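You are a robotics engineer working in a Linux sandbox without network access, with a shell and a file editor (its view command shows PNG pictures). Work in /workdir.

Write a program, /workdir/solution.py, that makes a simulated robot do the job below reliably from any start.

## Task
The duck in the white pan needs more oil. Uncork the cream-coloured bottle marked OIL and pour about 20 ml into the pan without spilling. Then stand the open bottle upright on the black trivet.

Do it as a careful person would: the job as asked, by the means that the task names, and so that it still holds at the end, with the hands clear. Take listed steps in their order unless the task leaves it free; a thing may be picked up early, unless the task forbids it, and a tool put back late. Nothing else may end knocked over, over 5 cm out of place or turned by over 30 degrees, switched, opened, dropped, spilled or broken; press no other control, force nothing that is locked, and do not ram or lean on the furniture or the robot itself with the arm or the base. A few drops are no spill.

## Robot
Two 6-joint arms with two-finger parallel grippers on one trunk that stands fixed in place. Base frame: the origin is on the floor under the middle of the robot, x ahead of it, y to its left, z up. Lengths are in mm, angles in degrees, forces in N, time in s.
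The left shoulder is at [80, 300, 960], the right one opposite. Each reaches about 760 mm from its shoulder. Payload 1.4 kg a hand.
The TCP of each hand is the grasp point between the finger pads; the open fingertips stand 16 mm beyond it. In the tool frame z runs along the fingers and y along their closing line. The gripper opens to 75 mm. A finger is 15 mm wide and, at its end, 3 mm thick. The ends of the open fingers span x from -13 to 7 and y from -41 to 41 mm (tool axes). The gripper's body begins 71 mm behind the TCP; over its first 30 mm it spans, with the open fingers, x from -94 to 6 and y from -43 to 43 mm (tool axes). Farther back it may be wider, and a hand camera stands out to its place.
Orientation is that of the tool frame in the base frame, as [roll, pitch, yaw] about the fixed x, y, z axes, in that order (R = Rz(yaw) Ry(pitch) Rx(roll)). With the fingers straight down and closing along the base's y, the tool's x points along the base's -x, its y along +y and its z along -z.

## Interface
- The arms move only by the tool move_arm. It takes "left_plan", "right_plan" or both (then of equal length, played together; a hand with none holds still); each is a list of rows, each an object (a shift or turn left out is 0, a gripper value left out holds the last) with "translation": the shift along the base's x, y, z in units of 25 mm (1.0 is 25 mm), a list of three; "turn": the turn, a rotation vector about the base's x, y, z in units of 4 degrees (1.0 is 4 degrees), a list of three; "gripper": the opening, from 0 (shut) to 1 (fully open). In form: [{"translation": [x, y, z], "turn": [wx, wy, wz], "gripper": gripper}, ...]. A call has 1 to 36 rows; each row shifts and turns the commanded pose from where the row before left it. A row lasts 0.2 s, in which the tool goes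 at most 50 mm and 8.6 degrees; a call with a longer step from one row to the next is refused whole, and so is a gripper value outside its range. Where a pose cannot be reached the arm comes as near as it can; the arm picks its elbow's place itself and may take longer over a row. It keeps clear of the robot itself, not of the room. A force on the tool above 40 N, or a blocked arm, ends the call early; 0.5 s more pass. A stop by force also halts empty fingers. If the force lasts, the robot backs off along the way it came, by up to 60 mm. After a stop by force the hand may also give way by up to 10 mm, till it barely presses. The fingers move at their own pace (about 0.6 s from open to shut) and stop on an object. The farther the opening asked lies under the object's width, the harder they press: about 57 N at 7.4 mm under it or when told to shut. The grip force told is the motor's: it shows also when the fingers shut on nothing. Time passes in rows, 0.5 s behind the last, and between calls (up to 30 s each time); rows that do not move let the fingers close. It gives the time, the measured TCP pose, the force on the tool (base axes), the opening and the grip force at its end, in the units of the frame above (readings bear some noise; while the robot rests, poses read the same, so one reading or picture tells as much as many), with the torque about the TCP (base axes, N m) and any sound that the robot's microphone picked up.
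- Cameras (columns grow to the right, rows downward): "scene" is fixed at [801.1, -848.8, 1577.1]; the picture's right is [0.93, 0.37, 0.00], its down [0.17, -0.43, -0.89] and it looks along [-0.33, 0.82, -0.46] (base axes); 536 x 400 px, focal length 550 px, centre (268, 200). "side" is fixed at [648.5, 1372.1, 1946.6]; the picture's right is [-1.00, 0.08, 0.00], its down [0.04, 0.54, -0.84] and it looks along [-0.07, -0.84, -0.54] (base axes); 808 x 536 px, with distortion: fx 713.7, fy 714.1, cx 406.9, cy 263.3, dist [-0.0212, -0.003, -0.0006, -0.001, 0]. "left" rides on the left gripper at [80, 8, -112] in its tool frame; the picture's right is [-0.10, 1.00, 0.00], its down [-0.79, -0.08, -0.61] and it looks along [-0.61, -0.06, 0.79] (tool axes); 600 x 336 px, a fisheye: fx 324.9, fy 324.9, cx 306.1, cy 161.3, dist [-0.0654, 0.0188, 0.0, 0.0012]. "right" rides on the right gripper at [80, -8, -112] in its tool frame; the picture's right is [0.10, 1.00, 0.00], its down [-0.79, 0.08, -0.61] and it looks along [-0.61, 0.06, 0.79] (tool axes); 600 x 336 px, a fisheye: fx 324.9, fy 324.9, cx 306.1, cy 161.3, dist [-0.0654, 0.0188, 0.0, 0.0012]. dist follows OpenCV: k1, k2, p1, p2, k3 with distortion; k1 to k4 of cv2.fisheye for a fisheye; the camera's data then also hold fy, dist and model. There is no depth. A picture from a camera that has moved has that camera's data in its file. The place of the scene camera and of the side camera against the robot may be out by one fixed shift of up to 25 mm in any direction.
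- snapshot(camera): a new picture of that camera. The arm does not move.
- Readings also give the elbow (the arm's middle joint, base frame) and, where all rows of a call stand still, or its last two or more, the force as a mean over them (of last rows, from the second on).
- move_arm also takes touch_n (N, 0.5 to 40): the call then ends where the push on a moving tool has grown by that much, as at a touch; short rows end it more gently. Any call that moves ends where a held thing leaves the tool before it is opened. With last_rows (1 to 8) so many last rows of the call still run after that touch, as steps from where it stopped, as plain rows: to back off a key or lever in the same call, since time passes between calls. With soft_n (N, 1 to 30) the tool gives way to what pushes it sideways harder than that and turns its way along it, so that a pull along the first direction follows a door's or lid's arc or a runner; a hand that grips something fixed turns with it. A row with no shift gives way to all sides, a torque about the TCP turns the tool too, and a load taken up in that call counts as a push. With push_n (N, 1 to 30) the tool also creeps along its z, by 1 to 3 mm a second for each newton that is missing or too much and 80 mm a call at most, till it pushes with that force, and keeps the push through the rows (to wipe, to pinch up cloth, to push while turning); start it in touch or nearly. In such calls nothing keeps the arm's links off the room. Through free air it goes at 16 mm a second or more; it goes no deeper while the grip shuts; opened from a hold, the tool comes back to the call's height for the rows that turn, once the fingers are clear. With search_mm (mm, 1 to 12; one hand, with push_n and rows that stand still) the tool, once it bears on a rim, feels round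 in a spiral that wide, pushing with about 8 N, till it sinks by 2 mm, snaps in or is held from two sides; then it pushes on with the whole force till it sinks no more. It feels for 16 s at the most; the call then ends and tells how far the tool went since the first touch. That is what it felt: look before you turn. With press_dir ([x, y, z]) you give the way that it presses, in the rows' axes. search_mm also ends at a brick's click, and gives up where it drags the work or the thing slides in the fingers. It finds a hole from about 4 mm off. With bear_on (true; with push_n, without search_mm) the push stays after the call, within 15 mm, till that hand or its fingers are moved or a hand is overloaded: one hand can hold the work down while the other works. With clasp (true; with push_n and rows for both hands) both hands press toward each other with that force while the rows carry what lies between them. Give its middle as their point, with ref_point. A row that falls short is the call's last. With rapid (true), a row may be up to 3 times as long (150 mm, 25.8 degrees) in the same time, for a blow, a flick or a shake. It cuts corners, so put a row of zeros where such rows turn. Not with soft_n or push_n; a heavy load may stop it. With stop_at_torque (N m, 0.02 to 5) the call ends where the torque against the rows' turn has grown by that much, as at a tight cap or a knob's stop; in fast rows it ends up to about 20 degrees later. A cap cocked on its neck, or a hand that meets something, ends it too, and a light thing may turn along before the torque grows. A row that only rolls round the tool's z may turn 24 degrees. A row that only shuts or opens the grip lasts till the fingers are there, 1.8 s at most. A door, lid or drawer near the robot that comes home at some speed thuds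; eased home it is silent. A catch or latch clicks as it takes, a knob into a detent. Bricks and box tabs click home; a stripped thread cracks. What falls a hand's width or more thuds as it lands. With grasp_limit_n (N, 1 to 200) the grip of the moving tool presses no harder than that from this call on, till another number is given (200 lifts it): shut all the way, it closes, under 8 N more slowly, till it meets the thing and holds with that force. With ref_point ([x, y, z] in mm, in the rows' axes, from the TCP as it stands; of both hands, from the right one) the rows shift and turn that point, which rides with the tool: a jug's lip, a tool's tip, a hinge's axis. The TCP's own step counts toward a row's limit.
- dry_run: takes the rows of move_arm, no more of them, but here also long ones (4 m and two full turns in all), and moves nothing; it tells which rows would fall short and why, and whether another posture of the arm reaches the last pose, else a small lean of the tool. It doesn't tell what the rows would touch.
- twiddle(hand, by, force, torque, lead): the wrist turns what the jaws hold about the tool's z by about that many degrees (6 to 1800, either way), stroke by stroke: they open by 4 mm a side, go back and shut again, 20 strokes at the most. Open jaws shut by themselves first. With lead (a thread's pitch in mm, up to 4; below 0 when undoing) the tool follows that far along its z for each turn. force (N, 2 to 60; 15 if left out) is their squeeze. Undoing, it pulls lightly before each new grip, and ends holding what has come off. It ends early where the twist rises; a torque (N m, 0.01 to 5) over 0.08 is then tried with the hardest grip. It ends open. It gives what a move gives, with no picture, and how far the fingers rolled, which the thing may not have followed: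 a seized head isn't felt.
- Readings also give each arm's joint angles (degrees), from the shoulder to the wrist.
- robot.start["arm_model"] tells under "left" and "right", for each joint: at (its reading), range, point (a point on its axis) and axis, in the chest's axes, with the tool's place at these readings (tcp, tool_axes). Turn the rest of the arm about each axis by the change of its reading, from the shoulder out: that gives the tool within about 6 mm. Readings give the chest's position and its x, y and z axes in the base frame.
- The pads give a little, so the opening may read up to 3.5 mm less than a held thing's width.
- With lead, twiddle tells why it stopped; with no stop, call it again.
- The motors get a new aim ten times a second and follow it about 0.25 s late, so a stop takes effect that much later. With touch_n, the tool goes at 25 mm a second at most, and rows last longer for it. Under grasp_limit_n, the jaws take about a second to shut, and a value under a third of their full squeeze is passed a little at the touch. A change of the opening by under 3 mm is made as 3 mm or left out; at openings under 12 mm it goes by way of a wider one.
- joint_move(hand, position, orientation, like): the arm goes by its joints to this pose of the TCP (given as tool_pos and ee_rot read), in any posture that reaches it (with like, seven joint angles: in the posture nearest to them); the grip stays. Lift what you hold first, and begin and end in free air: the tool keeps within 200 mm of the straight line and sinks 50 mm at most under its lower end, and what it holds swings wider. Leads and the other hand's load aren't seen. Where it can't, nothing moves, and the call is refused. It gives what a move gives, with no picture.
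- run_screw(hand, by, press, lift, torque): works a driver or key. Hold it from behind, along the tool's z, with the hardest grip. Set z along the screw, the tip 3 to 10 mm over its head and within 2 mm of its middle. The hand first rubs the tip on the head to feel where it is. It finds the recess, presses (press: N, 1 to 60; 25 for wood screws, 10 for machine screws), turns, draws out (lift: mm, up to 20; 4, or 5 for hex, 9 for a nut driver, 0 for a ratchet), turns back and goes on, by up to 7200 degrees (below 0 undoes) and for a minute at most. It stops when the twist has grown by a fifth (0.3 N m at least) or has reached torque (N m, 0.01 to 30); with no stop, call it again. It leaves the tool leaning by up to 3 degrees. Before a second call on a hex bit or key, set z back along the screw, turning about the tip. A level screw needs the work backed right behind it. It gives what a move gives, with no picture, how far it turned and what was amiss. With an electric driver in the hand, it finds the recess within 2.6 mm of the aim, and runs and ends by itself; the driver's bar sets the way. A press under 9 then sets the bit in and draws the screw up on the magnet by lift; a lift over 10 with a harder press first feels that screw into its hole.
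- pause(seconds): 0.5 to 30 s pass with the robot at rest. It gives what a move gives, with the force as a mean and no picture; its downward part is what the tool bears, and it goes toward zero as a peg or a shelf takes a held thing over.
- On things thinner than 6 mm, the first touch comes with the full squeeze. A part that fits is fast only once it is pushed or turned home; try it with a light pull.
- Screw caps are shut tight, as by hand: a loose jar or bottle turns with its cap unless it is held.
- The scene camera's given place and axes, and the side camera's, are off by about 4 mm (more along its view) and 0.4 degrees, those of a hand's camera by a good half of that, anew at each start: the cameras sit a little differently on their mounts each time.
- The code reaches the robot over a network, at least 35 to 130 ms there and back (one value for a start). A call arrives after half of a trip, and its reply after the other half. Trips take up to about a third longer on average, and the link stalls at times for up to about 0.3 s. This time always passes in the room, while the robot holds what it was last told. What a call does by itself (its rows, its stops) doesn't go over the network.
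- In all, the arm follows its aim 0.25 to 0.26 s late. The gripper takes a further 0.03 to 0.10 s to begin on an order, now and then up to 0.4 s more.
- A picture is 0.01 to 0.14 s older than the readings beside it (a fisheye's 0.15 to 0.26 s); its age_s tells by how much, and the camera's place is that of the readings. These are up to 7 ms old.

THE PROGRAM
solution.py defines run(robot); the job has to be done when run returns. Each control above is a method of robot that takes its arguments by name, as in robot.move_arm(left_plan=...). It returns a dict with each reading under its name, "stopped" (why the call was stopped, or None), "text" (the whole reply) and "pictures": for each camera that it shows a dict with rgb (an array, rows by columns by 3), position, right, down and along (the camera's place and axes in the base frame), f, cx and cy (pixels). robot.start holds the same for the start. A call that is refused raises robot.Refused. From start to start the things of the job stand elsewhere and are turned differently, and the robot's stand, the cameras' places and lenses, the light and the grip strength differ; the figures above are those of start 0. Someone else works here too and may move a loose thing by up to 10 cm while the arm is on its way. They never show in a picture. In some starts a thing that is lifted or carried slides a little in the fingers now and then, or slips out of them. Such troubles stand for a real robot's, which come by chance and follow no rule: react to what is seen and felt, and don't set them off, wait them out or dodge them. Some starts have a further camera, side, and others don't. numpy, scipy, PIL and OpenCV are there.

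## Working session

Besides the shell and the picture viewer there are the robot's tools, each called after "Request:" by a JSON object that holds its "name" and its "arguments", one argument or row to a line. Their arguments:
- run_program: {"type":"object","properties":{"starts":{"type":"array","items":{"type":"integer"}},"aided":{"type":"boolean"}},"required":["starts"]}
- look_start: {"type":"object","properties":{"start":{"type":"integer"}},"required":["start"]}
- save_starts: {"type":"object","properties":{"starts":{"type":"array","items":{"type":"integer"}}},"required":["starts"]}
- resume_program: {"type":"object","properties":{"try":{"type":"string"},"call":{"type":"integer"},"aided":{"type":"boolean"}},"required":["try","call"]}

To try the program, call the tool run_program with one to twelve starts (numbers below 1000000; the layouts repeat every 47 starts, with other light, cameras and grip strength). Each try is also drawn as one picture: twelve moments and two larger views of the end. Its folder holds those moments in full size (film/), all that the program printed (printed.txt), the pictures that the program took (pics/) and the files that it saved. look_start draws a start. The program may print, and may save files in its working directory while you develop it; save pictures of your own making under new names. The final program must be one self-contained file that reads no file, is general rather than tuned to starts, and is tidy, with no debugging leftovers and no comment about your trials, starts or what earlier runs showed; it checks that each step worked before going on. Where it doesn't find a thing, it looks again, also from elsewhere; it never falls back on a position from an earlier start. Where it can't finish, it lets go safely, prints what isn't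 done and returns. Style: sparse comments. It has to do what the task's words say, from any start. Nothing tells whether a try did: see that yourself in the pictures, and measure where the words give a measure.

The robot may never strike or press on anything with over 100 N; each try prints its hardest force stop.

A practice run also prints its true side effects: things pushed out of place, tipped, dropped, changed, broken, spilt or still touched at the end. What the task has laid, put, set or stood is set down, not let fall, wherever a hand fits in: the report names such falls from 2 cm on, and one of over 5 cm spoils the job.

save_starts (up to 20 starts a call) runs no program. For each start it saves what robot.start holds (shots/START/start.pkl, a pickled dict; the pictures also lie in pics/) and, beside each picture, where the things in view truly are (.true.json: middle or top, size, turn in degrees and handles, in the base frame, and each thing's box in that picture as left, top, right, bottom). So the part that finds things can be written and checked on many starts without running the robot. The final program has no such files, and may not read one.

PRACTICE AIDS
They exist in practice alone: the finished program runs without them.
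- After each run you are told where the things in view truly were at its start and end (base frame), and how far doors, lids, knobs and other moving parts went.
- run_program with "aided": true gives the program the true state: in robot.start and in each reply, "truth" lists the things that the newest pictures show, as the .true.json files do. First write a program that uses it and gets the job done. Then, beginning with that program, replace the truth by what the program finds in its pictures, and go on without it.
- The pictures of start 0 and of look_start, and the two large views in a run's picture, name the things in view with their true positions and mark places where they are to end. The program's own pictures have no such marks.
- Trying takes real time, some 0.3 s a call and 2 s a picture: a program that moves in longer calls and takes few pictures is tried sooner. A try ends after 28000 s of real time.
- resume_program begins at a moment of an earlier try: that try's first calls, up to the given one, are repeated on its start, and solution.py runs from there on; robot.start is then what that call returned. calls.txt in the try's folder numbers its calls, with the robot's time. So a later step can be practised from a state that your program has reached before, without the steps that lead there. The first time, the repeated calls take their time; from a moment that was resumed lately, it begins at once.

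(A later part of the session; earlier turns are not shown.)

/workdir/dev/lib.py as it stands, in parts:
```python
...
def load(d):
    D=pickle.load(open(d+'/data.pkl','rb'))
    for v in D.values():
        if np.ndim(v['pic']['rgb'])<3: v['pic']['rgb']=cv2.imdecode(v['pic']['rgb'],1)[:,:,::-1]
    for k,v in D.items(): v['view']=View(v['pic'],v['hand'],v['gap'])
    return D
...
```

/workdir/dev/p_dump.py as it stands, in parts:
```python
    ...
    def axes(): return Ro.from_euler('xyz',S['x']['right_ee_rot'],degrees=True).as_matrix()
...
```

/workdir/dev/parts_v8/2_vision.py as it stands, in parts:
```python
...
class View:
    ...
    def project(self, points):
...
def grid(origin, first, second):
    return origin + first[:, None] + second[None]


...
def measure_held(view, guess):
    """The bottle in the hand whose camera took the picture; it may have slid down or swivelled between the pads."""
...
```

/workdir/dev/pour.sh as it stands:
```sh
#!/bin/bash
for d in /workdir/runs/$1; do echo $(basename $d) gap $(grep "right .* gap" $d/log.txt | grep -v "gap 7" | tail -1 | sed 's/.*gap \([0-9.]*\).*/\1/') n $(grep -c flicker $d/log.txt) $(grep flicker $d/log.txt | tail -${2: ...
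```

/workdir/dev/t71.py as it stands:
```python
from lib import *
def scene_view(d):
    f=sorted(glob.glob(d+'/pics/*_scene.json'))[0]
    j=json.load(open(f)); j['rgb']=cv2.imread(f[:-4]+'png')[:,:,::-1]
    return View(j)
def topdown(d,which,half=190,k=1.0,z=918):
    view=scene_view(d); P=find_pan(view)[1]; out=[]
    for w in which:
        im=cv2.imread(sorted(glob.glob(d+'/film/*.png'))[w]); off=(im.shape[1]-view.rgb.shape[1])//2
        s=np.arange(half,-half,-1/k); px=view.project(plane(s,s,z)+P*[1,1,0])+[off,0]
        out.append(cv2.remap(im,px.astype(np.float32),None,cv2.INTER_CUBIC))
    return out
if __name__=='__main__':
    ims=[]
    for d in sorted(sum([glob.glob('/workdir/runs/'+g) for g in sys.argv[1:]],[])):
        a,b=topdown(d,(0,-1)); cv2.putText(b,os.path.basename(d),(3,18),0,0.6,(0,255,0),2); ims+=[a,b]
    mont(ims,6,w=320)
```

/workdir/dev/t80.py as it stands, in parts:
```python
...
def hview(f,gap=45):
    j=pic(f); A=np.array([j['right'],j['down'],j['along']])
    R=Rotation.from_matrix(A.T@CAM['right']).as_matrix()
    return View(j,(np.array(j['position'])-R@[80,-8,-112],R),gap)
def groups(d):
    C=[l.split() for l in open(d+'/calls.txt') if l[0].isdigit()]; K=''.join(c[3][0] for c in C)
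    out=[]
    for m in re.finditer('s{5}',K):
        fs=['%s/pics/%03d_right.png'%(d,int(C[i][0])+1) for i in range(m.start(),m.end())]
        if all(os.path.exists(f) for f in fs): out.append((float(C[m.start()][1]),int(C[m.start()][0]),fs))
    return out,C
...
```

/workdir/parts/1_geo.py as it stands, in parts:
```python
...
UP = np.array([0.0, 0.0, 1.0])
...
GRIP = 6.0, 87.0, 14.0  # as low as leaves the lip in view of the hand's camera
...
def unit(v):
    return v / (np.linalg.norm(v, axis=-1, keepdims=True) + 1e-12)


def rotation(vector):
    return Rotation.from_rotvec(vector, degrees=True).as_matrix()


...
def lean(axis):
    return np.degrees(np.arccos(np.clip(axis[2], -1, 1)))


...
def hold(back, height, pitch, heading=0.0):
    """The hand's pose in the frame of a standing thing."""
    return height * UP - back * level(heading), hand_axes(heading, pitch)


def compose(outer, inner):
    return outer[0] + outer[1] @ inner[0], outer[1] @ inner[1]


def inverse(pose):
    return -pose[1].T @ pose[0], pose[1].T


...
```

```bash
cd /workdir/runs && ls 077_start1018/pics | grep png | tr '\n' ' ' | sed 's/\.png//g' ; echo; awk '{printf "%s%s ", $1, substr($4,1,1)}' 077_start1018/calls.txt; head -3 077_start1018/calls.txt; ls 086_start1018 087_start1018; ls 087_start1018/pics | wc -l
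```

```text
000_left 000_right 000_scene 000_side 003_scene 004_side 006_right 009_right 012_right 017_right 021_right 023_right 034_left 040_left 059_left 080_left 081_right 100_right 102_right 105_scene 106_side 108_right 109_scene 110_side 114_right 115_right 119_right 120_right 121_right 122_right 123_right 124_right 127_right 128_right 129_right 130_right 131_right 133_right 134_right 135_right 136_right 137_right 139_right 140_right 141_right 142_right 143_right 146_right 147_right 148_right 149_right 150_right 152_right 153_right 154_right 155_right 156_right 158_right 159_right 160_right 161_right 162_right 164_right 165_right 166_right 167_right 168_right 171_right 172_right 173_right 174_right 175_right 177_right 178_right 179_right 180_right 181_right 183_right 184_right 185_right 186_right 187_right 189_right 190_right 191_right 192_right 193_right 196_right 197_right 198_right 199_right 200_right 202_right 203_right 204_right 205_right 206_right 208_right 209_right 210_right 211_right 212_right 214_right 215_right 216_right 217_right 218_right 220_right 221_right 222_right 224_right 225_right 227_right 228_right 229_right 230_right 231_right 233_right 234_right 235_right 236_right 237_right 239_right 240_right 241_right 242_right 243_right 245_right 246_right 247_right 248_right 249_right 252_right 253_right 254_right 255_right 256_right 258_right 259_right 260_right 261_right 262_right 264_right 265_right 266_right 267_right 268_right 270_right 271_right 272_right 273_right 274_right 277_right 278_right 279_right 280_right 281_right 283_right 284_right 285_right 286_right 287_right 289_right 290_right 291_right 292_right 293_right 295_right 296_right 297_right 298_right 299_right 301_right 302_right 303_right 304_right 305_right 308_right 309_right 310_right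 311_right 312_right 314_right 315_right 316_right 317_right 318_right 320_right 321_right 322_right 323_right 324_right 326_right 327_right 328_right 329_right 330_right 334_right 335_left 337_right 340_left 348_left 354_left 355_right 
1m 2m 3s 4s 5m 6s 7m 8s 9m 10m 11s 12m 13m 14m 15s 16m 17m 18s 19m 20s 21m 22m 23m 24m 25m 26m 27m 28m 29s 30m 31m 32m 33m 34s 35m 36m 37m 38m 39m 40m 41m 42m 43m 44m 45m 46m 47m 48s 49m 50m 51m 52m 53m 54m 55m 56m 57m 58m 59m 60m 61m 62m 63m 64m 65s 66s 67m 68m 69m 70m 71m 72m 73m 74m 75m 76m 77m 78m 79m 80m 81m 82s 83m 84s 85m 86m 87s 88s 89m 90s 91s 92s 93m 94m 95s 96s 97m 98m 99m 100s 101s 102s 103s 104s 105s 106m 107s 108s 109s 110s 111s 112m 113s 114s 115s 116s 117s 118m 119s 120s 121s 122s 123s 124m 125s 126s 127s 128s 129s 130m 131s 132s 133s 134s 135s 136m 137s 138s 139s 140s 141s 142m 143s 144s 145s 146s 147s 148m 149s 150s 151s 152s 153s 154m 155s 156s 157s 158s 159s 160m 161s 162s 163s 164s 165s 166m 167s 168s 169s 170s 171s 172m 173s 174s 175s 176s 177s 178m 179s 180s 181s 182s 183s 184m 185s 186s 187s 188s 189s 190m 191s 192s 193s 194s 195s 196m 197s 198s 199s 200s 201s 202m 203s 204s 205s 206s 207s 208m 209s 210s 211s 212s 213s 214m 215s 216s 217s 218s 219s 220m 221s 222s 223s 224s 225s 226m 227s 228s 229s 230s 231s 232m 233s 234s 235s 236s 237s 238m 239s 240s 241s 242s 243s 244m 245s 246s 247s 248s 249s 250m 251s 252s 253s 254s 255s 256m 257s 258s 259s 260s 261s 262m 263s 264s 265s 266s 267s 268m 269s 270s 271s 272s 273s 274m 275s 276s 277s 278s 279s 280m 281s 282s 283s 284s 285s 286m 287s 288s 289s 290s 291s 292m 293s 294s 295s 296s 297s 298m 299s 300s 301s 302s 303s 304p 305m 306s 307s 308m 309s 310m 311m 312s 313m 314m 315m 316m 317m 318m 319s 320m 321m 322m 323m 324m 325s 326s 1 2.0 s move_arm
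2 3.0 s move_arm
3 3.1 s snapshot
086_start1018:
calls.txt
film
film.png
printed.txt
solution.py

087_start1018:
calls.txt
film
film.png
printed.txt
solution.py
0ls: cannot access '087_start1018/pics': No such file or directory
```

```bash
cd /workdir/dev && python - <<'EOF'
s=open('t80.py').read()
s=s.replace("""    out=[]
    for m""","""    out=[]; F=[f for f in sorted(glob.glob(d+'/pics/*.png'),key=lambda f:int(os.path.basename(f).split('_')[0])) if '/000_' not in f]
    assert len(F)==K.count('s'),(len(F),K.count('s'))
    idx=np.cumsum([k=='s' for k in K])-1
    for m""").replace("""['%s/pics/%03d_right.png'%(d,int(C[i][0])+1) for i in range(m.start(),m.end())]""","[F[idx[i]] for i in range(m.start(),m.end())]").replace("all(os.path.exists(f) for f in fs)","all('right' in f for f in fs)").replace("'s{5}'","'s{5}(?!s)'")
open('t80.py','w').write(s)
EOF
python t80.py 077_start1018 077_start1024 077_start1025 077_start1016 077_start1020 077_start1021
```

```text
077_start1018 34
held 0.5898151299130135 [ 0.6 -8.7 82.8]
  t 181.6 call 251 tilt 83.41 pos [ 779.3 -285.5 1058.7] [1.4 2.6 1.6 1.8]
  t 183.6 call 257 tilt 84.24 pos [ 779.4 -285.3 1059.1] [2.4 1.6 1.4 4.3]
  t 185.5 call 263 tilt 84.49 pos [ 779.5 -285.3 1059. ] [1.5 1.5 1.5 1.8]
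  t 187.4 call 269 tilt 84.76 pos [ 779.5 -285.1 1059. ] [2.4 1.8 1.5 3.2]
  t 189.4 call 275 tilt 85.42 pos [ 779.5 -285.1 1056.4] [3.1 1.5 1.5 1.6]
  t 191.3 call 281 tilt 85.66 pos [ 779.8 -285.1 1056.5] [2.1 2.1 2.4 1.5]
  t 193.3 call 287 tilt 86.22 pos [ 779.9 -284.8 1056.8] [4.1 2.3 1.6 2. ]
  t 195.3 call 293 tilt 86.47 pos [ 780.1 -284.5 1054.3] [36.6 28.3 19.6 15.9]
  t 197.2 call 299 tilt 91.14 pos [ 780.4 -284.7 1052.9] [18.7 19.6 10.5 14.6]
   ['298 197.1 s move_arm', '304 199.1 s pause', '305 203.2 s move_arm']
077_start1024 36
held 0.6034609053861328 [-9.2 -0.1 84.7]
  t 169.8 call 251 tilt 81.28 pos [ 758.  -128.  1050.3] [2.2 2.2 2.7 2.5]
  t 171.8 call 257 tilt 81.69 pos [ 758.2 -128.5 1050.5] [2.  2.6 2.1 4.3]
  t 173.8 call 263 tilt 82.10 pos [ 758.3 -128.6 1050.7] [2.  2.1 2.1 2.2]
  t 175.8 call 269 tilt 82.47 pos [ 758.4 -129.1 1050.1] [2.4 2.4 2.4 2.3]
  t 177.8 call 275 tilt 83.17 pos [ 758.7 -128.4 1046.7] [2.  1.7 2.6 1.9]
  t 179.8 call 281 tilt 83.57 pos [ 758.5 -128.  1046.5] [4.2 3.6 4.6 2.1]
  t 181.8 call 287 tilt 84.27 pos [ 758.8 -127.8 1046.6] [14.5 14.1 16.4  6.4]
  t 183.7 call 293 tilt 84.70 pos [ 758.7 -127.9 1046.7] [ 8.8  8.4  8.4 20.7]
  t 185.7 call 299 tilt 88.20 pos [ 759.3 -128.2 1045.9] [40.4 18.1 27.6 37.6]
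   ['298 185.6 s move_arm', '304 187.7 s pause', '305 191.3 s move_arm']
077_start1025 39
held 0.6930059376809663 [-6.4  2.6 98.2]
  t 199.8 call 289 tilt 84.21 pos [ 762.5 -123.5 1047.4] [3.1 2.9 3.3 2.7]
  t 201.7 call 295 tilt 84.21 pos [ 762.5 -123.6 1047.4] [3.1 3.1 3.2 5.1]
  t 203.6 call 301 tilt 84.78 pos [ 762.5 -123.7 1047.7] [4.  3.2 4.  2.9]
  t 205.6 call 307 tilt 85.39 pos [ 762.7 -123.9 1046.5] [3.1 3.2 4.7 3.5]
  t 207.5 call 313 tilt 85.89 pos [ 762.7 -123.7 1044. ] [4.  4.9 2.8 3. ]
  t 209.4 call 319 tilt 86.03 pos [ 762.7 -123.7 1044.2] [3.  3.3 2.9 3.3]
  t 211.5 call 325 tilt 86.63 pos [ 762.6 -123.3 1044.7] [3.1 3.1 3.6 3.4]
  t 213.6 call 331 tilt 87.29 pos [ 762.6 -123.2 1045.4] [36.1 33.4 11.1  7.9]
  t 215.5 call 337 tilt 90.98 pos [ 763.2 -123.1 1042.6] [67.8 25.5 50.4 40. ]
   ['336 215.4 s move_arm', '342 217.4 s pause', '343 221.0 s move_arm']
077_start1016 30
held 0.37908307595007196 [ -1.9 -12.1  91.4]
  t 187.5 call 226 tilt 80.91 pos [ 751.2  -74.  1038.9] [3.3 3.5 3.1 3.5]
  t 189.7 call 232 tilt 81.16 pos [ 751.5  -73.9 1039. ] [3.8 3.8 4.1 3.6]
  t 191.8 call 238 tilt 81.58 pos [ 751.5  -74.6 1039.4] [3.6 3.9 3.5 3.3]
  t 194.0 call 244 tilt 82.02 pos [ 751.6  -74.7 1038.7] [2.4 4.2 3.5 3.7]
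  t 196.2 call 250 tilt 82.43 pos [ 751.7  -74.2 1038.6] [3.6 4.2 5.1 4. ]
  t 198.5 call 256 tilt 83.16 pos [ 752.   -74.  1039.2] [2.9 3.1 3.2 3.1]
  t 200.8 call 262 tilt 83.44 pos [ 752.   -73.9 1038.4] [3.4 3.  3.1 3.9]
  t 202.9 call 268 tilt 83.97 pos [ 751.7  -73.4 1039.2] [18.  14.7  8.   5.6]
  t 205.1 call 274 tilt 88.50 pos [ 752.1  -73.2 1033.9] [27.3 19.9 38.2 17.3]
   ['273 204.9 s move_arm', '279 207.1 s pause', '280 210.8 s move_arm']
077_start1020 30
held 0.5551339294142674 [ -0.1 -14.3  87.5]
  t 150.7 call 210 tilt 85.05 pos [ 788.2 -281.8 1043. ] [1.9 2.4 1.9 1.5]
  t 152.6 call 216 tilt 85.63 pos [ 788.1 -281.8 1041.6] [2.1 1.9 2.3 3.2]
  t 154.5 call 222 tilt 86.15 pos [ 788.3 -281.2 1042.2] [2.  2.2 1.8 3. ]
  t 156.4 call 228 tilt 86.69 pos [ 788.3 -281.3 1041.8] [1.5 2.4 1.7 1.5]
  t 158.4 call 234 tilt 87.27 pos [ 788.6 -281.6 1041.6] [1.5 2.1 1.9 2.7]
  t 160.3 call 240 tilt 87.80 pos [ 788.4 -282.  1038.6] [1.5 1.6 1.8 1.6]
  t 162.2 call 246 tilt 87.81 pos [ 788.4 -281.8 1038.6] [1.7 1.7 1.6 1.5]
  t 164.1 call 252 tilt 88.37 pos [ 788.3 -281.3 1038.9] [25.7 30.3 26.7 20.5]
  t 166.0 call 258 tilt 93.16 pos [ 788.9 -281.9 1037.5] [28.9 29.7 25.5 34.1]
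   ['257 165.9 s move_arm', '263 167.9 s pause', '264 171.7 s move_arm']
077_start1021 36
held 0.6989818636751656 [-1.7 -6.6 88.4]
  t 167.8 call 245 tilt 83.52 pos [ 763.4 -131.5 1044.1] [2.1 1.9 2.8 2.2]
  t 169.8 call 251 tilt 84.25 pos [ 763.5 -131.3 1044.6] [2.3 2.3 2.9 3.7]
  t 171.8 call 257 tilt 84.37 pos [ 763.2 -131.4 1042.8] [2.4 2.4 1.9 1.8]
  t 173.8 call 263 tilt 85.13 pos [ 763.5 -131.5 1043.1] [2.9 2.1 3.1 2.5]
  t 175.8 call 269 tilt 85.17 pos [ 763.5 -130.5 1043.3] [1.8 1.9 7.7 2.1]
  t 177.8 call 275 tilt 85.93 pos [ 763.5 -130.9 1043.6] [4.7 2.4 3.9 2.4]
  t 179.8 call 281 tilt 86.49 pos [ 763.7 -131.1 1042.4] [2.5 2.  2.8 1.7]
  t 181.8 call 287 tilt 86.77 pos [ 763.4 -131.  1041.9] [ 7.5 11.6  7.   5.1]
  t 183.8 call 293 tilt 91.55 pos [ 764.1 -130.1 1041.1] [49.  45.5 17.1 50.9]
   ['292 183.7 s move_arm', '298 185.8 s pause', '299 189.4 s move_arm']
```

```bash
cd /workdir/dev && cat > t81.py <<'EOF'
from t80 import *
ims=[]
for n,dose in (('1018',13),('1020',19),('1025',29)):
    d='/workdir/runs/077_start'+n; G,C=groups(d)
    for lab,f in (('pre',G[-3][2][-1]),('on0',G[-2][2][0]),('on4',G[-2][2][4]),('full0',G[-1][2][0]),('full4',G[-1][2][4])):
        im=np.rot90(cv2.imread(f)[:,150:],1).copy(); cv2.putText(im,'%s %d %s'%(n,dose,lab),(3,18),0,0.6,(255,0,255),2); ims.append(im)
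cv2.imwrite('v.png',np.vstack([np.hstack(ims[i:i+5]) for i in range(0,15,5)]))
EOF
python t81.py
```

```text
(no output)
```

View /workdir/dev/v.png

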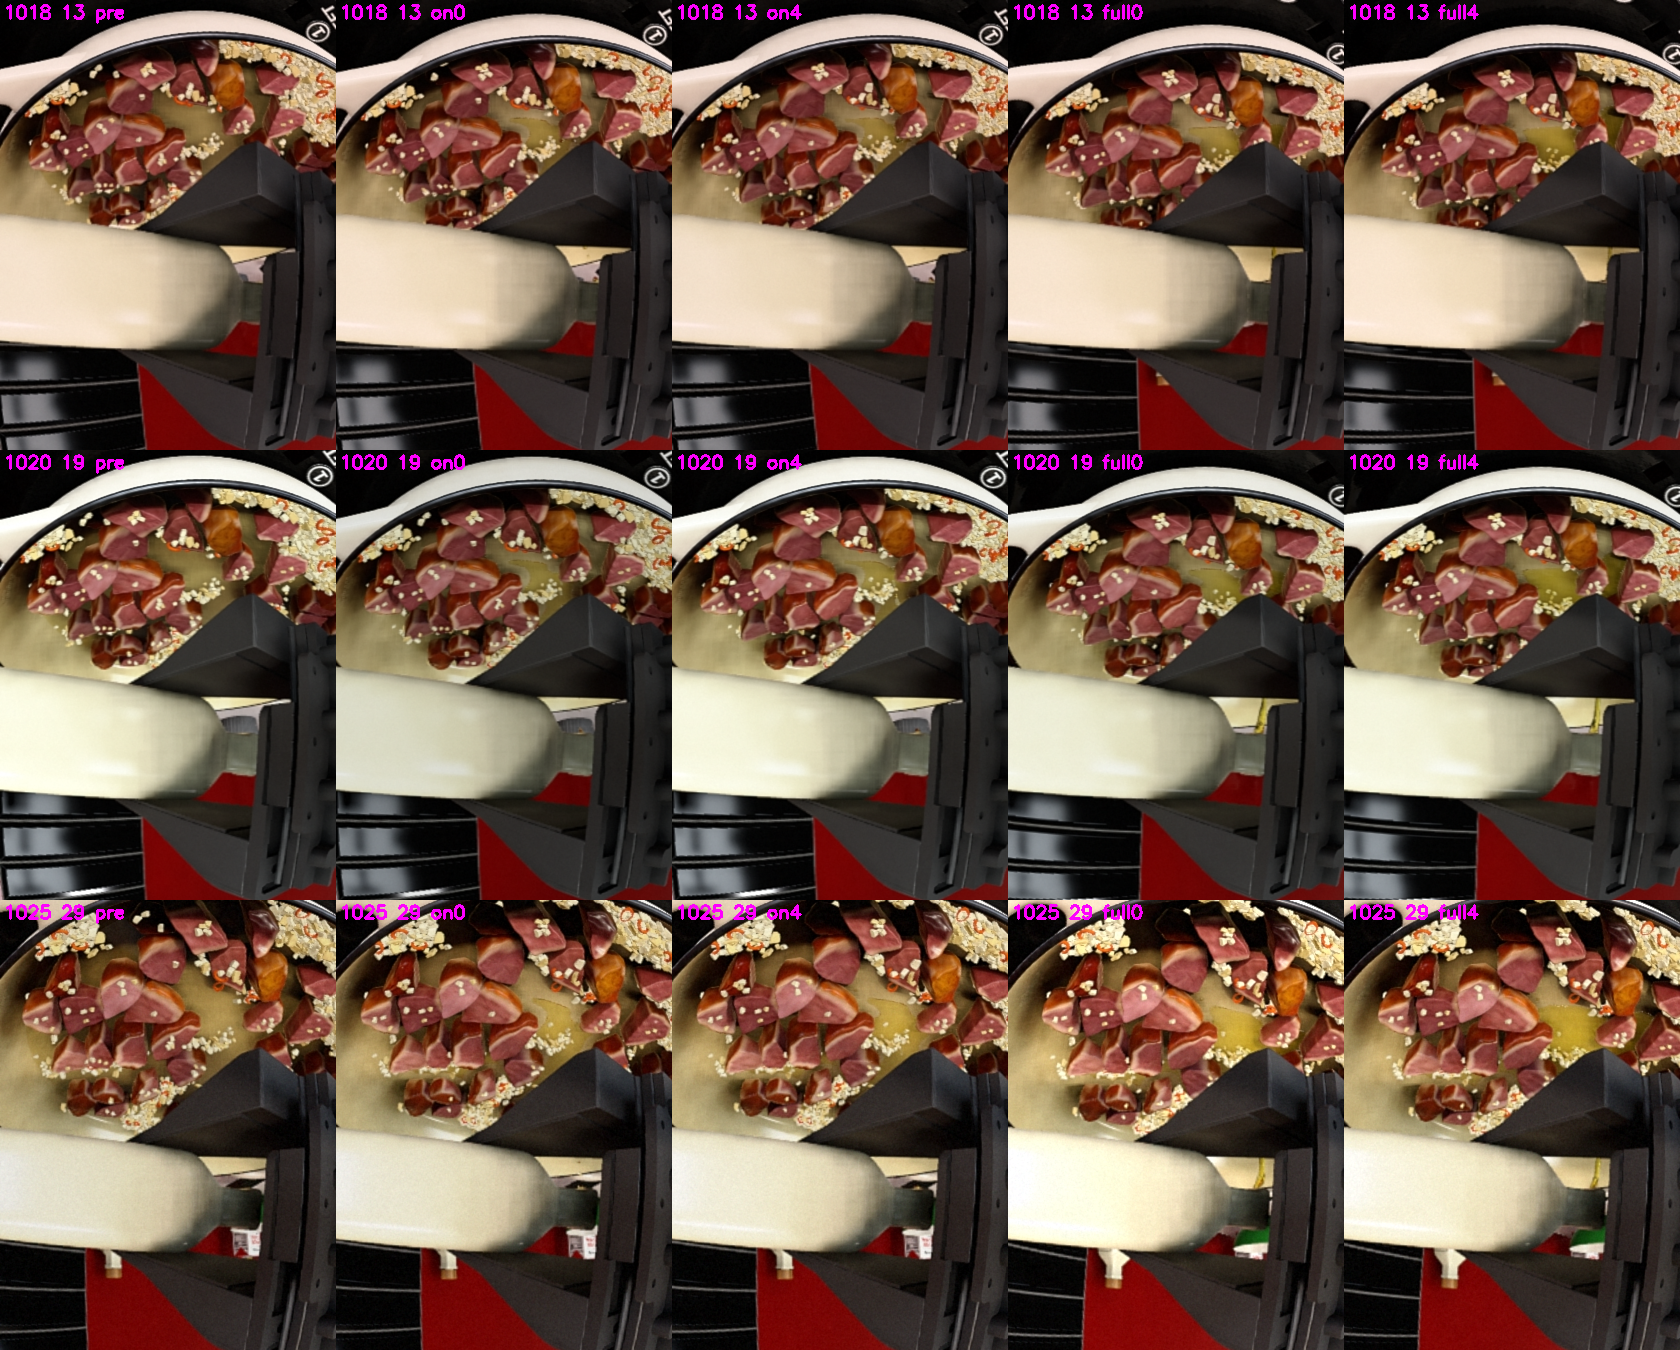

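```bash
cd /workdir/dev && cat > t82.py <<'EOF'
from t80 import *
from scipy.optimize import least_squares
def rays(v,px):
    K=np.array([[v.focal[0],0,v.middle[0]],[0,v.focal[1],v.middle[1]],[0,0,1]])
    u=cv2.fisheye.undistortPoints(px.reshape(-1,1,2).astype(np.float64),K,np.array(v.dist[:4],float)).reshape(-1,2)
    return unit(np.c_[u,np.ones(len(u))])
def track(a,b):
    ga,gb=[cv2.cvtColor(v.rgb.astype(np.uint8),cv2.COLOR_RGB2GRAY) for v in (a,b)]
    p=cv2.goodFeaturesToTrack(ga,500,0.01,5)
    q,st,e=cv2.calcOpticalFlowPyrLK(ga,gb,p,None,winSize=(15,15),maxLevel=3)
    r,st2,e=cv2.calcOpticalFlowPyrLK(gb,ga,q,None,winSize=(15,15),maxLevel=3)
    ok=(st[:,0]>0)&(st2[:,0]>0)&(np.linalg.norm((r-p)[:,0],axis=1)<0.3)
    return p[ok,0],q[ok,0]
def true_turn(a,b):
    p,q=track(a,b); ra,rb=rays(a,p)@a.axes,rays(b,q)
    down=(ra[:,2]<-0.3)&(np.linalg.norm(p-q,axis=1)>1)
    X=a.eye+ra[down]*((925-a.eye[2])/ra[down,2])[:,None]; rb=rb[down]
    def res(x):
        R=rotation(x[:3]*b.hand[1][:,2].sum()*0+x[:3]); eye=b.hand[0]+R@(b.eye-b.hand[0])+x[3:]
        return np.r_[((unit(X-eye)@(b.axes@R.T).T-rb)*325).ravel(),x[3:]/0.3]
    s=least_squares(res,np.zeros(6),loss='cauchy',f_scale=0.5)
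    return s.x,len(X)
DOSE={'1016':(94,48.5,25),'1017':(77,42.7,22),'1018':(97,48.6,13),'1019':(78,48.6,23),'1020':(84,48.5,19),'1021':(79,48.3,19),'1022':(88,42.6,18),'1023':(80,42.8,19),'1024':(101,42.8,16),'1025':(84,42.5,29)}
if __name__=='__main__':
  for n,(fill,gap,dose) in DOSE.items():
    d='/workdir/runs/077_start'+n; G,C=groups(d)
    v=hview(G[-3][2][0],gap); sc,held=measure_held(v,inverse(hold(*GRIP,90*(gap>45.7))))
    T=[lean(compose(hview(g[2][0]).hand,held)[1][:,2]) for g in G[-4:]]
    a,b=hview(G[-2][2][4],gap),hview(G[-1][2][0],gap); x,k=true_turn(a,b)
    ax=compose(b.hand,held)[1][:,2]
    h2=measure_held(b,held)[1]
    print(n,fill,gap,'dose',dose,'tilts',np.round(T,2).tolist(),'read d %.2f'%(T[-1]-T[-2]),'true d %.2f'%(lean(rotation(x[:3])@ax)-T[-2]),x,k,'slip %.2f'%(lean(compose(b.hand,h2)[1][:,2])-T[-1]),'grip',inverse(held)[0],'roll of face %.1f'%np.degrees(np.arcsin(np.abs(compose(b.hand,held)[1][2,:2]).min())),[' '.join(c[1:4:2]) for c in C[G[-1][1]-3:G[-1][1]+7] if c[3]!='snapshot'])
EOF
python t82.py
```

```text
1016 94 48.5 dose 25 tilts [83.19, 83.48, 84.02, 88.63] read d 4.60 true d 4.69 [-0.1  0.1  0.1 -0.4  1.3  0.1] 263 slip -0.63 grip [-0.6 -5.7 93.6] roll of face 12.1 ['204.9 move_arm', '207.1 pause', '210.8 move_arm']
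1017 77 42.7 dose 22 tilts [88.84, 89.1, 89.78, 93.65] read d 3.87 true d 4.02 [-0.2  0.   0.  -0.6  1.1 -0.4] 307 slip -0.18 grip [-5.2  3.1 92. ] roll of face 12.4 ['225.9 move_arm', '227.7 pause', '231.5 move_arm']
1018 97 48.6 dose 13 tilts [86.1, 86.66, 86.92, 91.65] read d 4.73 true d 4.95 [-0.2 -0.2  0.1  0.1  1.6  1.2] 238 slip 0.25 grip [ 0.6 -8.7 82.3] roll of face 11.3 ['197.1 move_arm', '199.1 pause', '203.2 move_arm']
1019 78 48.6 dose 23 tilts [94.11, 94.42, 94.86, 99.31] read d 4.44 true d 4.43 [ 0.  -0.   0.2  1.1 -0.1  0.9] 163 slip -0.18 grip [ 0.2 -4.4 86.6] roll of face 22.4 ['389.8 move_arm', '390.8 move_arm', '392.9 pause', '396.7 move_arm']
1020 84 48.5 dose 19 tilts [87.66, 87.66, 88.22, 93.01] read d 4.79 true d 5.04 [-0.3  0.1  0.1 -0.1  2.1  0.2] 255 slip 0.20 grip [  0.  -15.5  86.8] roll of face 11.7 ['165.9 move_arm', '167.9 pause', '171.7 move_arm']
1021 79 48.3 dose 19 tilts [86.35, 86.91, 87.19, 91.97] read d 4.78 true d 4.62 [ 0.2 -0.  -0.  -0.   0.8  0.7] 190 slip -0.65 grip [-1.5 -6.4 88.4] roll of face 12.6 ['183.7 move_arm', '185.8 pause', '189.4 move_arm']
1022 88 42.6 dose 18 tilts [88.82, 89.33, 89.85, 93.87] read d 4.02 true d 4.23 [-0.2 -0.2  0.  -0.1  1.8  0.6] 311 slip -0.07 grip [-8.2 -0.6 84.6] roll of face 11.0 ['134.7 move_arm', '136.5 pause', '140.3 move_arm']
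1023 80 42.8 dose 19 tilts [87.63, 88.26, 88.49, 92.57] read d 4.07 true d 3.93 [ 0.2 -0.1  0.   0.2  1.7 -0.2] 281 slip -0.25 grip [-5.9  1.3 88.5] roll of face 12.9 ['160.4 move_arm', '162.3 pause', '166.0 move_arm']
1024 101 42.8 dose 16 tilts [83.61, 84.31, 84.73, 88.24] read d 3.51 true d 3.56 [ 0.  -0.2  0.1 -0.5  1.8  0.4] 315 slip -0.01 grip [-8.8 -0.2 85.2] roll of face 12.6 ['185.6 move_arm', '187.7 pause', '191.3 move_arm']
1025 84 42.5 dose 29 tilts [86.3, 86.91, 87.59, 91.36] read d 3.78 true d 3.80 [-0.  -0.1  0.1 -0.4  1.4  0.1] 305 slip -0.62 grip [ -1.1   1.8 100.2] roll of face 12.8 ['215.4 move_arm', '217.4 pause', '221.0 move_arm']
```

```bash
cd /workdir/dev && cat > t83.py <<'EOF'
from t71 import *
from t82 import DOSE
ims=[]
for n,(fill,gap,dose) in sorted(DOSE.items(),key=lambda x:x[1][2]):
    d='/workdir/runs/077_start'+n
    im=topdown(d,[-1],half=140,k=1.4,z=910)[0]; cv2.putText(im,'%s %d'%(n,dose),(3,18),0,0.6,(255,0,255),2); ims.append(im)
cv2.imwrite('v.png',np.vstack([np.hstack(ims[i:i+5]) for i in (0,5)]))
EOF
python t83.py
```

```text
(no output)
```

View /workdir/dev/v.png

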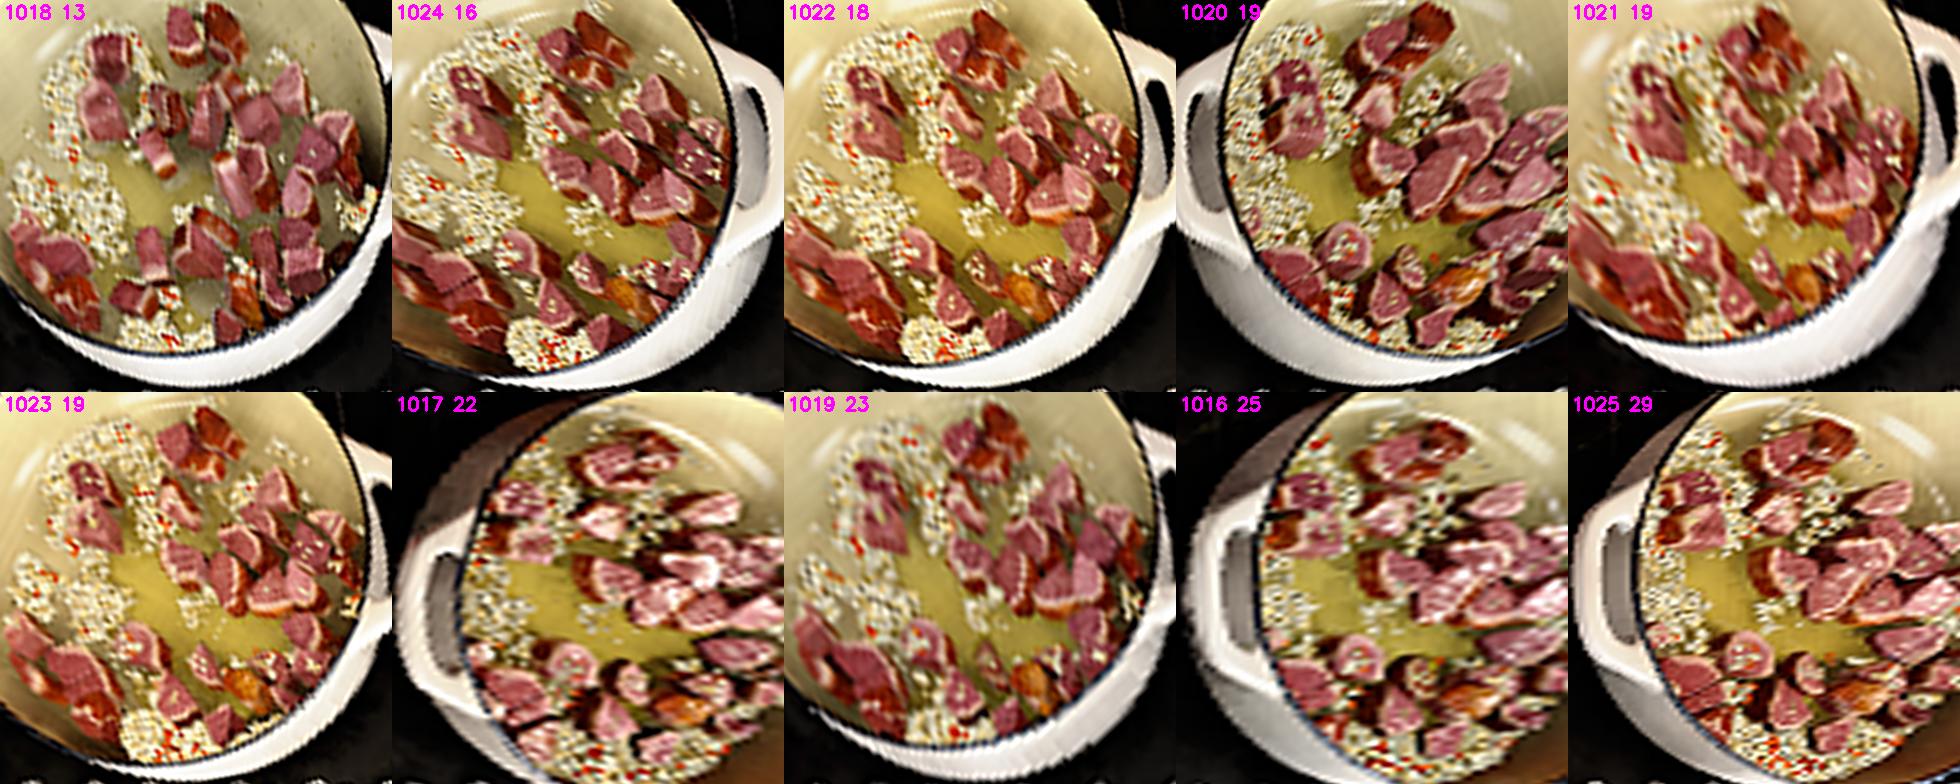

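```bash
cd /workdir; ls; grep -l "def dump" runs/*/solution.py | xargs -n1 dirname | xargs -n1 basename | tr '\n' ' '; echo; cd dev; python - <<'EOF'
from lib import *
D=pickle.load(open('/workdir/runs/048_start33/data.pkl','rb'))
k=[k for k,v in D.items() if v.get('truth')]
print(len(D),len(k))
for kk in k[-12:-10]:
    for t in D[kk]['truth']:
        if 'duck' not in t['name'] and 'key' not in t['name']: print(t)
EOF
sed -n 60,200p trace.py; for d in ../runs/*; do echo $(basename $d | cut -c1-3) $(stat -c %y $d | cut -c6-16); done | uniq -w3 | tail -45 | tr '\n' ';'
```

```text
build.sh
dev
parts
pics
runs
shots
solution.py
start0
t29.pkl
054_start235 054_start236 054_start237 054_start239 054_start242 054_start246 054_start254 054_start257 055_start235 055_start236 055_start237 055_start239 055_start242 055_start246 055_start254 055_start257 
166 0
    setattr(cls,name,g)
for n,f in list(vars(Job).items()):
    if callable(f) and not isinstance(f,staticmethod) and n not in ('__init__','vantage','ease','bottle','tilt','over','upright','holding','over_pan','watch','roll'): wrap_job(Job,n)
for n in ('grip','lower'): wrap_job(Arms,n)
_flicker=flicker
def flicker(views,bottle):
    r=_flicker(views,bottle); tr=thing(DATA[views[-1].n]['truth'],'oil bottle')
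    LOG('  flicker',views[0].n,'t','','tilt %.1f'%lean(bottle[1][:,2]),[int(round(x)) for x in r],'' if not tr else 'true %s %s read %s'%(tr['centre'],tr['tilt'],bottle[0]+76*bottle[1][:,2]))
    for v in views: DATA[v.n]['pic']=dict(DATA[v.n]['pic'],rgb=cv2.imencode('.png',np.asarray(DATA[v.n]['pic']['rgb'])[:,:,2::-1])[1]); DATA[v.n]['bottle']=bottle; DATA[v.n]['first']=views[0].n
    return r
_yellowing=yellowing
def yellowing(a,b,rim):
    r=_yellowing(a,b,rim); LOG('  yellowing',a.n,b.n,'%.3f'%r); DATA[b.n]['rim']=rim; return r
_run=run
def run(robot):
    try: _run(Spy(robot))
    finally: pickle.dump(DATA,open('data.pkl','wb'))
054 12-28 16:13;055 12-28 16:43;056 12-28 16:53;057 12-28 17:45;058 12-28 18:14;059 12-28 18:57;060 12-28 19:05;061 12-28 19:08;062 12-28 19:10;064 12-28 19:13;065 12-28 19:14;066 12-28 19:37;067 12-28 20:16;068 12-28 20:29;069 12-28 20:42;070 12-28 21:06;071 12-28 21:19;072 12-28 21:45;073 12-28 22:17;074 12-28 22:22;075 12-28 22:27;076 12-28 22:31;077 12-28 22:59;078 12-28 23:20;079 12-28 23:22;080 12-28 23:28;081 12-28 23:51;082 12-28 23:57;083 12-29 00:19;084 12-29 00:26;085 12-29 00:47;086 12-29 00:53;087 12-29 01:03;088 12-29 01:07;089 12-29 01:28;090 12-29 01:34;091 12-29 01:52;092 12-29 01:58;093 12-29 02:07;094 12-29 02:12;095 12-29 02:22;096 12-29 02:28;097 12-29 02:37;098 12-29 02:43;099 12-29 03:06;
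```

```bash
cd /workdir/dev; python - <<'EOF'
from lib import *
for d in sorted(glob.glob('/workdir/runs/0[3-5]*')):
    if not os.path.exists(d+'/data.pkl'): continue
    L=open(d+'/log.txt').read()
    fl=[l for l in L.split('\n') if 'flicker' in l and 'true' in l]
    if fl: print(os.path.basename(d),len(fl),end='; '); last=d; lf=fl
print(); print('\n'.join(lf[-8:]))
D=pickle.load(open(last+'/data.pkl','rb'))
k=[k for k,v in D.items() if v.get('truth') and 'bottle' in v]
for t in D[k[-1]]['truth']:
    if 'duck' not in t['name'] and 'key' not in t['name']: print(t)
EOF
for d in ../runs/05[45]*; do echo $(basename $d) $(cat $d/printed.txt | tr '\n' ' ' | cut -c1-100); done; ./pour.sh '055*' 4; ./pour.sh '054*' 4; grep -h "Job.pour=\|Job.stand_on" ../runs/05[45]_start235/solution.py
```

```text
030_start10 15; 030_start4 7; 031_start1 11; 031_start2 60; 031_start3 8; 031_start5 39; 032_start0 37; 032_start11 34; 032_start6 30; 033_start1 20; 033_start13 11; 033_start14 12; 033_start3 19; 033_start8 17; 034_start15 24; 034_start7 25; 035_start15 29; 035_start16 32; 035_start17 11; 036_start10 31; 036_start15 32; 036_start18 32; 036_start21 36; 041_start10 47; 041_start15 33; 041_start19 45; 041_start20 34; 042_start10 35; 042_start19 31; 042_start20 31; 042_start22 33; 046_start10 37; 046_start20 32; 046_start25 44; 046_start31 43; 046_start4 34; 046_start8 30; 047_start23 29; 047_start24 30; 047_start26 24; 047_start27 30; 047_start28 26; 047_start29 27; 047_start30 25; 047_start32 39; 050_start47 33; 050_start48 32; 050_start49 33; 050_start51 32; 050_start54 31; 050_start58 33; 050_start60 26; 050_start61 27; 050_start64 29; 050_start68 34; 050_start75 62; 050_start82 27; 051_start100 33; 051_start101 27; 051_start104 35; 051_start105 38; 051_start106 27; 051_start110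 30; 051_start94 29; 051_start95 34; 051_start96 31; 051_start97 38; 051_start98 33; 051_start99 24; 052_start141 15; 052_start142 19; 052_start143 4; 052_start144 25; 052_start146 14; 052_start147 16; 052_start151 20; 052_start152 38; 052_start153 20; 053_start188 27; 053_start189 34; 053_start192 37; 053_start193 40; 053_start195 31; 053_start197 37; 053_start199 29; 053_start204 32; 053_start207 34; 053_start210 27; 053_start223 25; 053_start225 46; 055_start235 37; 055_start236 32; 055_start237 32; 055_start239 33; 055_start242 34; 055_start246 37; 055_start254 26; 055_start257 38; 
 163.5   flicker 172 t  tilt 83.8 [3, 2, 2, 2] true [774.0, -183.0, 1029.0] 86 read [ 768.  -182.8 1042.4]
 165.5   flicker 177 t  tilt 84.1 [2, 4, 2, 2] true [774.0, -183.0, 1029.0] 86 read [ 767.9 -183.3 1042. ]
 167.7   flicker 182 t  tilt 84.7 [2, 2, 2, 2] true [774.0, -183.0, 1029.0] 87 read [ 768.2 -183.4 1042.7]
 169.8   flicker 187 t  tilt 85.0 [2, 2, 5, 2] true [774.0, -182.0, 1029.0] 87 read [ 768.5 -183.  1042.3]
 171.9   flicker 192 t  tilt 85.5 [2, 2, 2, 2] true [775.0, -182.0, 1029.0] 87 read [ 768.6 -183.1 1042.5]
 173.9   flicker 197 t  tilt 85.8 [2, 2, 2, 3] true [775.0, -182.0, 1029.0] 88 read [ 768.7 -183.2 1042.8]
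 176.0   flicker 202 t  tilt 86.4 [18, 5, 15, 7] true [774.0, -182.0, 1028.0] 88 read [ 768.4 -182.5 1041.8]
 178.0   flicker 207 t  tilt 90.7 [32, 16, 19, 17] true [775.0, -181.0, 1024.0] 92 read [ 768.7 -182.5 1037.7]
{'name': 'oil bottle', 'centre': [775.0, -181.0, 1024.0], 'size': [49.0, 43.0, 152.0], 'yaw': 24.0, 'tilt': 92, 'foot_top_z': [992.0, 1055.0]}
{'name': 'shallow casserole pan', 'centre': [770.0, -110.0, 934.0], 'size': [374.0, 305.0, 58.0], 'yaw': -90.0, 'tilt': 0, 'foot_top_z': [905.0, 963.0], 'handles': [[778.0, -290.0, 958.0], [761.0, 70.0, 958.0]]}
{'name': 'trivet', 'top': [463.0, 90.0, 918.0], 'size': [122.0, 122.0], 'yaw': 164.0}
054_start235 dumped at 113.75831663220892
054_start236 dumped at 113.54039093077607
054_start237 dumped at 109.59952760889614
054_start239 dumped at 111.4215617568298
054_start242 dumped at 107.01044563572503
054_start246 dumped at 111.8624571037249
054_start254 dumped at 111.9026028423095
054_start257 dumped at 116.98812921896568
055_start235 dumped at 111.18488649350269
055_start236 dumped at 111.46307373850925
055_start237 dumped at 108.45564436197448
055_start239 dumped at 111.53093670342925
055_start242 dumped at 107.1519034643275
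055_start246 dumped at 111.90237173670462
055_start254 dumped at 108.74598509222959
055_start257 dumped at 115.73397500089989
055_start235 gap 42.5 n 37 189@88.2[2,2,2,3]88 194@88.7[2,8,2,2]89 199@89.2[16,22,20,18]89 204@93.2[16,8,18,18]93
055_start236 gap 48.3 n 32 161@85.5[3,2,2,3]87 166@85.9[2,2,2,1]87 171@86.3[5,3,3,2]87 176@91.3[20,13,28,26]92
055_start237 gap 48.4 n 32 161@88.4[5,3,3,5]86 166@88.8[30,16,19,19]86 171@89.2[11,14,17,13]87 176@93.4[35,37,27,42]91
055_start239 gap 48.4 n 33 165@88.3[3,3,3,3]87 170@88.3[3,3,3,3]87 175@88.7[14,19,26,16]87 180@93.5[14,20,32,29]92
055_start242 gap 42.6 n 34 173@93.4[19,3,3,3]89 178@93.4[4,4,4,6]89 183@93.9[76,75,51,52]90 188@98.4[52,28,31,40]94
055_start246 gap 42.5 n 37 187@89.3[2,1,2,1]89 192@89.9[2,2,4,3]89 197@90.3[22,16,19,29]90 202@94.7[18,21,19,30]94
055_start254 gap 48.4 n 26 131@84.6[3,5,2,4]84 136@85.2[3,6,4,2]85 141@85.5[45,47,2,6]85 146@90.4[35,44,37,64]90
055_start257 gap 42.6 n 38 192@85.5[2,2,2,2]87 197@85.8[2,2,2,3]88 202@86.4[18,5,15,7]88 207@90.7[32,16,19,17]92
054_start235 gap n
054_start236 gap n
054_start237 gap n
054_start239 gap n
054_start242 gap n
054_start246 gap n
054_start254 gap n
054_start257 gap n
Job.stand_on_trivet=dump
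Job.pour=lambda self: None
Job.stand_on_trivet=dumpgrep: /workdir/runs/054_start235/log.txt: No such file or directory
grep: /workdir/runs/054_start235/log.txt: No such file or directory
grep: /workdir/runs/054_start235/log.txt: No such file or directory
grep: /workdir/runs/054_start236/log.txt: No such file or directory
grep: /workdir/runs/054_start236/log.txt: No such file or directory
grep: /workdir/runs/054_start236/log.txt: No such file or directory
grep: /workdir/runs/054_start237/log.txt: No such file or directory
grep: /workdir/runs/054_start237/log.txt: No such file or directory
grep: /workdir/runs/054_start237/log.txt: No such file or directory
grep: /workdir/runs/054_start239/log.txt: No such file or directory
grep: /workdir/runs/054_start239/log.txt: No such file or directory
grep: /workdir/runs/054_start239/log.txt: No such file or directory
grep: /workdir/runs/054_start242/log.txt: No such file or directory
grep: /workdir/runs/054_start242/log.txt: No such file or directory
grep: /workdir/runs/054_start242/log.txt: No such file or directory
grep: /workdir/runs/054_start246/log.txt: No such file or directory
grep: /workdir/runs/054_start246/log.txt: No such file or directory
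grep: /workdir/runs/054_start246/log.txt: No such file or directory
grep: /workdir/runs/054_start254/log.txt: No such file or directory
grep: /workdir/runs/054_start254/log.txt: No such file or directory
grep: /workdir/runs/054_start254/log.txt: No such file or directory
grep: /workdir/runs/054_start257/log.txt: No such file or directory
grep: /workdir/runs/054_start257/log.txt: No such file or directory
grep: /workdir/runs/054_start257/log.txt: No such file or directory
```

View /workdir/runs/099_start1025/film.png

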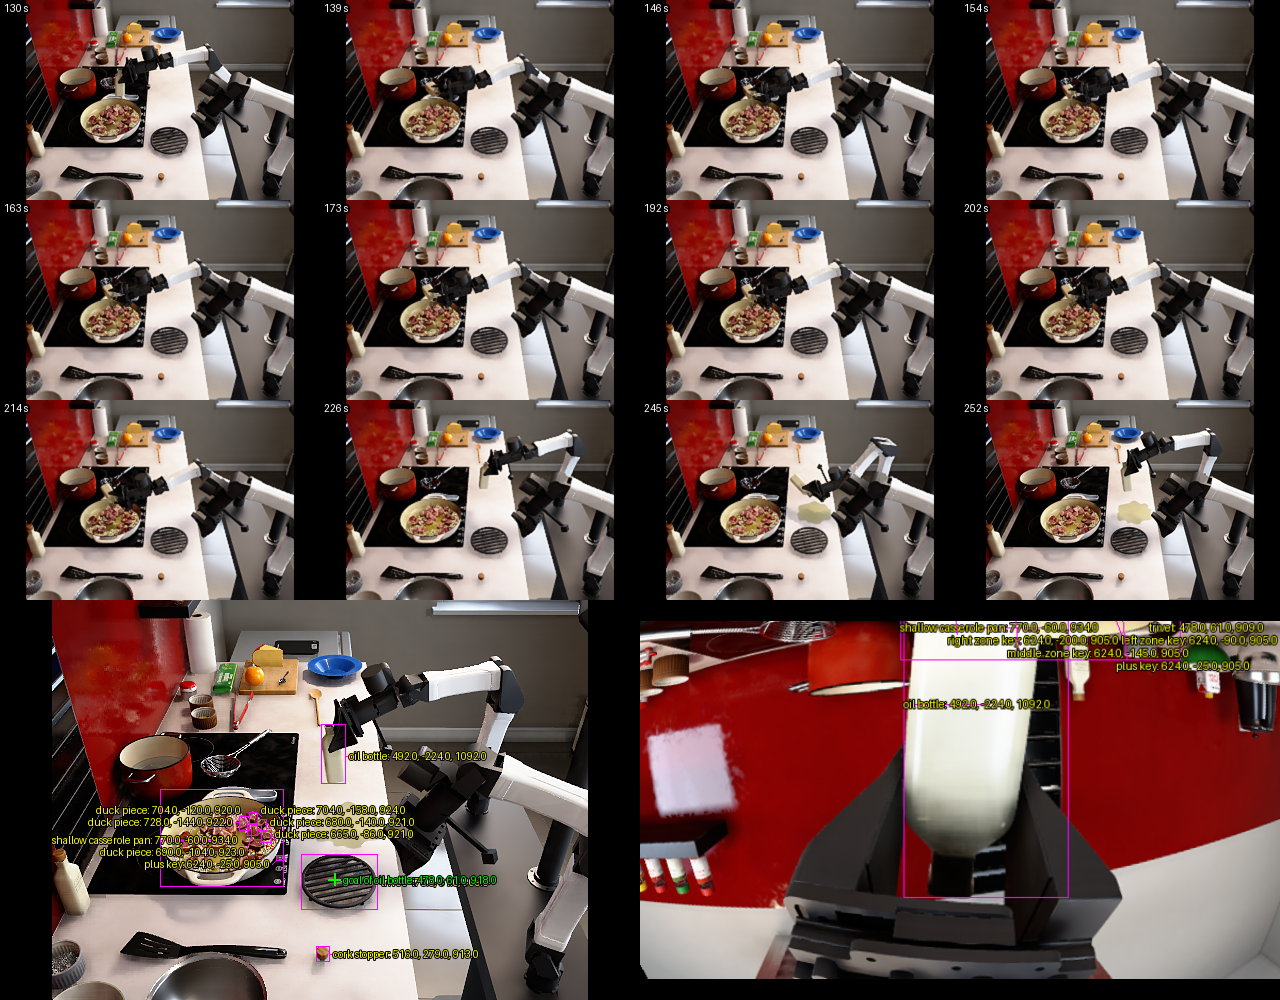

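```bash
cd /workdir/dev && cat > t84.py <<'EOF'
from t82 import *
rows=[]
for n,(fill,gap,dose) in sorted(DOSE.items(),key=lambda x:x[1][2]):
    d='/workdir/runs/077_start'+n; G,C=groups(d)
    v=hview(G[-3][2][0],gap); sc,held=measure_held(v,inverse(hold(*GRIP,90*(gap>45.7))))
    ims=[]
    for f in G[-2][2]+G[-1][2]:
        v=hview(f,gap); b=compose(v.hand,held); ax=unit(b[1][:,2]*[1,1,0]); lip=b[0]+152*b[1][:,2]
        P=grid(lip,np.outer(np.arange(-6,-52,-0.28),UP),np.outer(np.arange(-25,22,0.28),ax))
        im=cv2.remap(v.rgb[:,:,::-1].astype(np.uint8),v.project(P).astype(np.float32),None,cv2.INTER_CUBIC); ims.append(im)
    im=np.hstack(ims); cv2.putText(im,'%s %d'%(n,dose),(3,18),0,0.6,(255,0,255),2); rows.append(im)
cv2.imwrite('v.png',np.vstack(rows))
EOF
python t84.py
```

```text
(no output)
```

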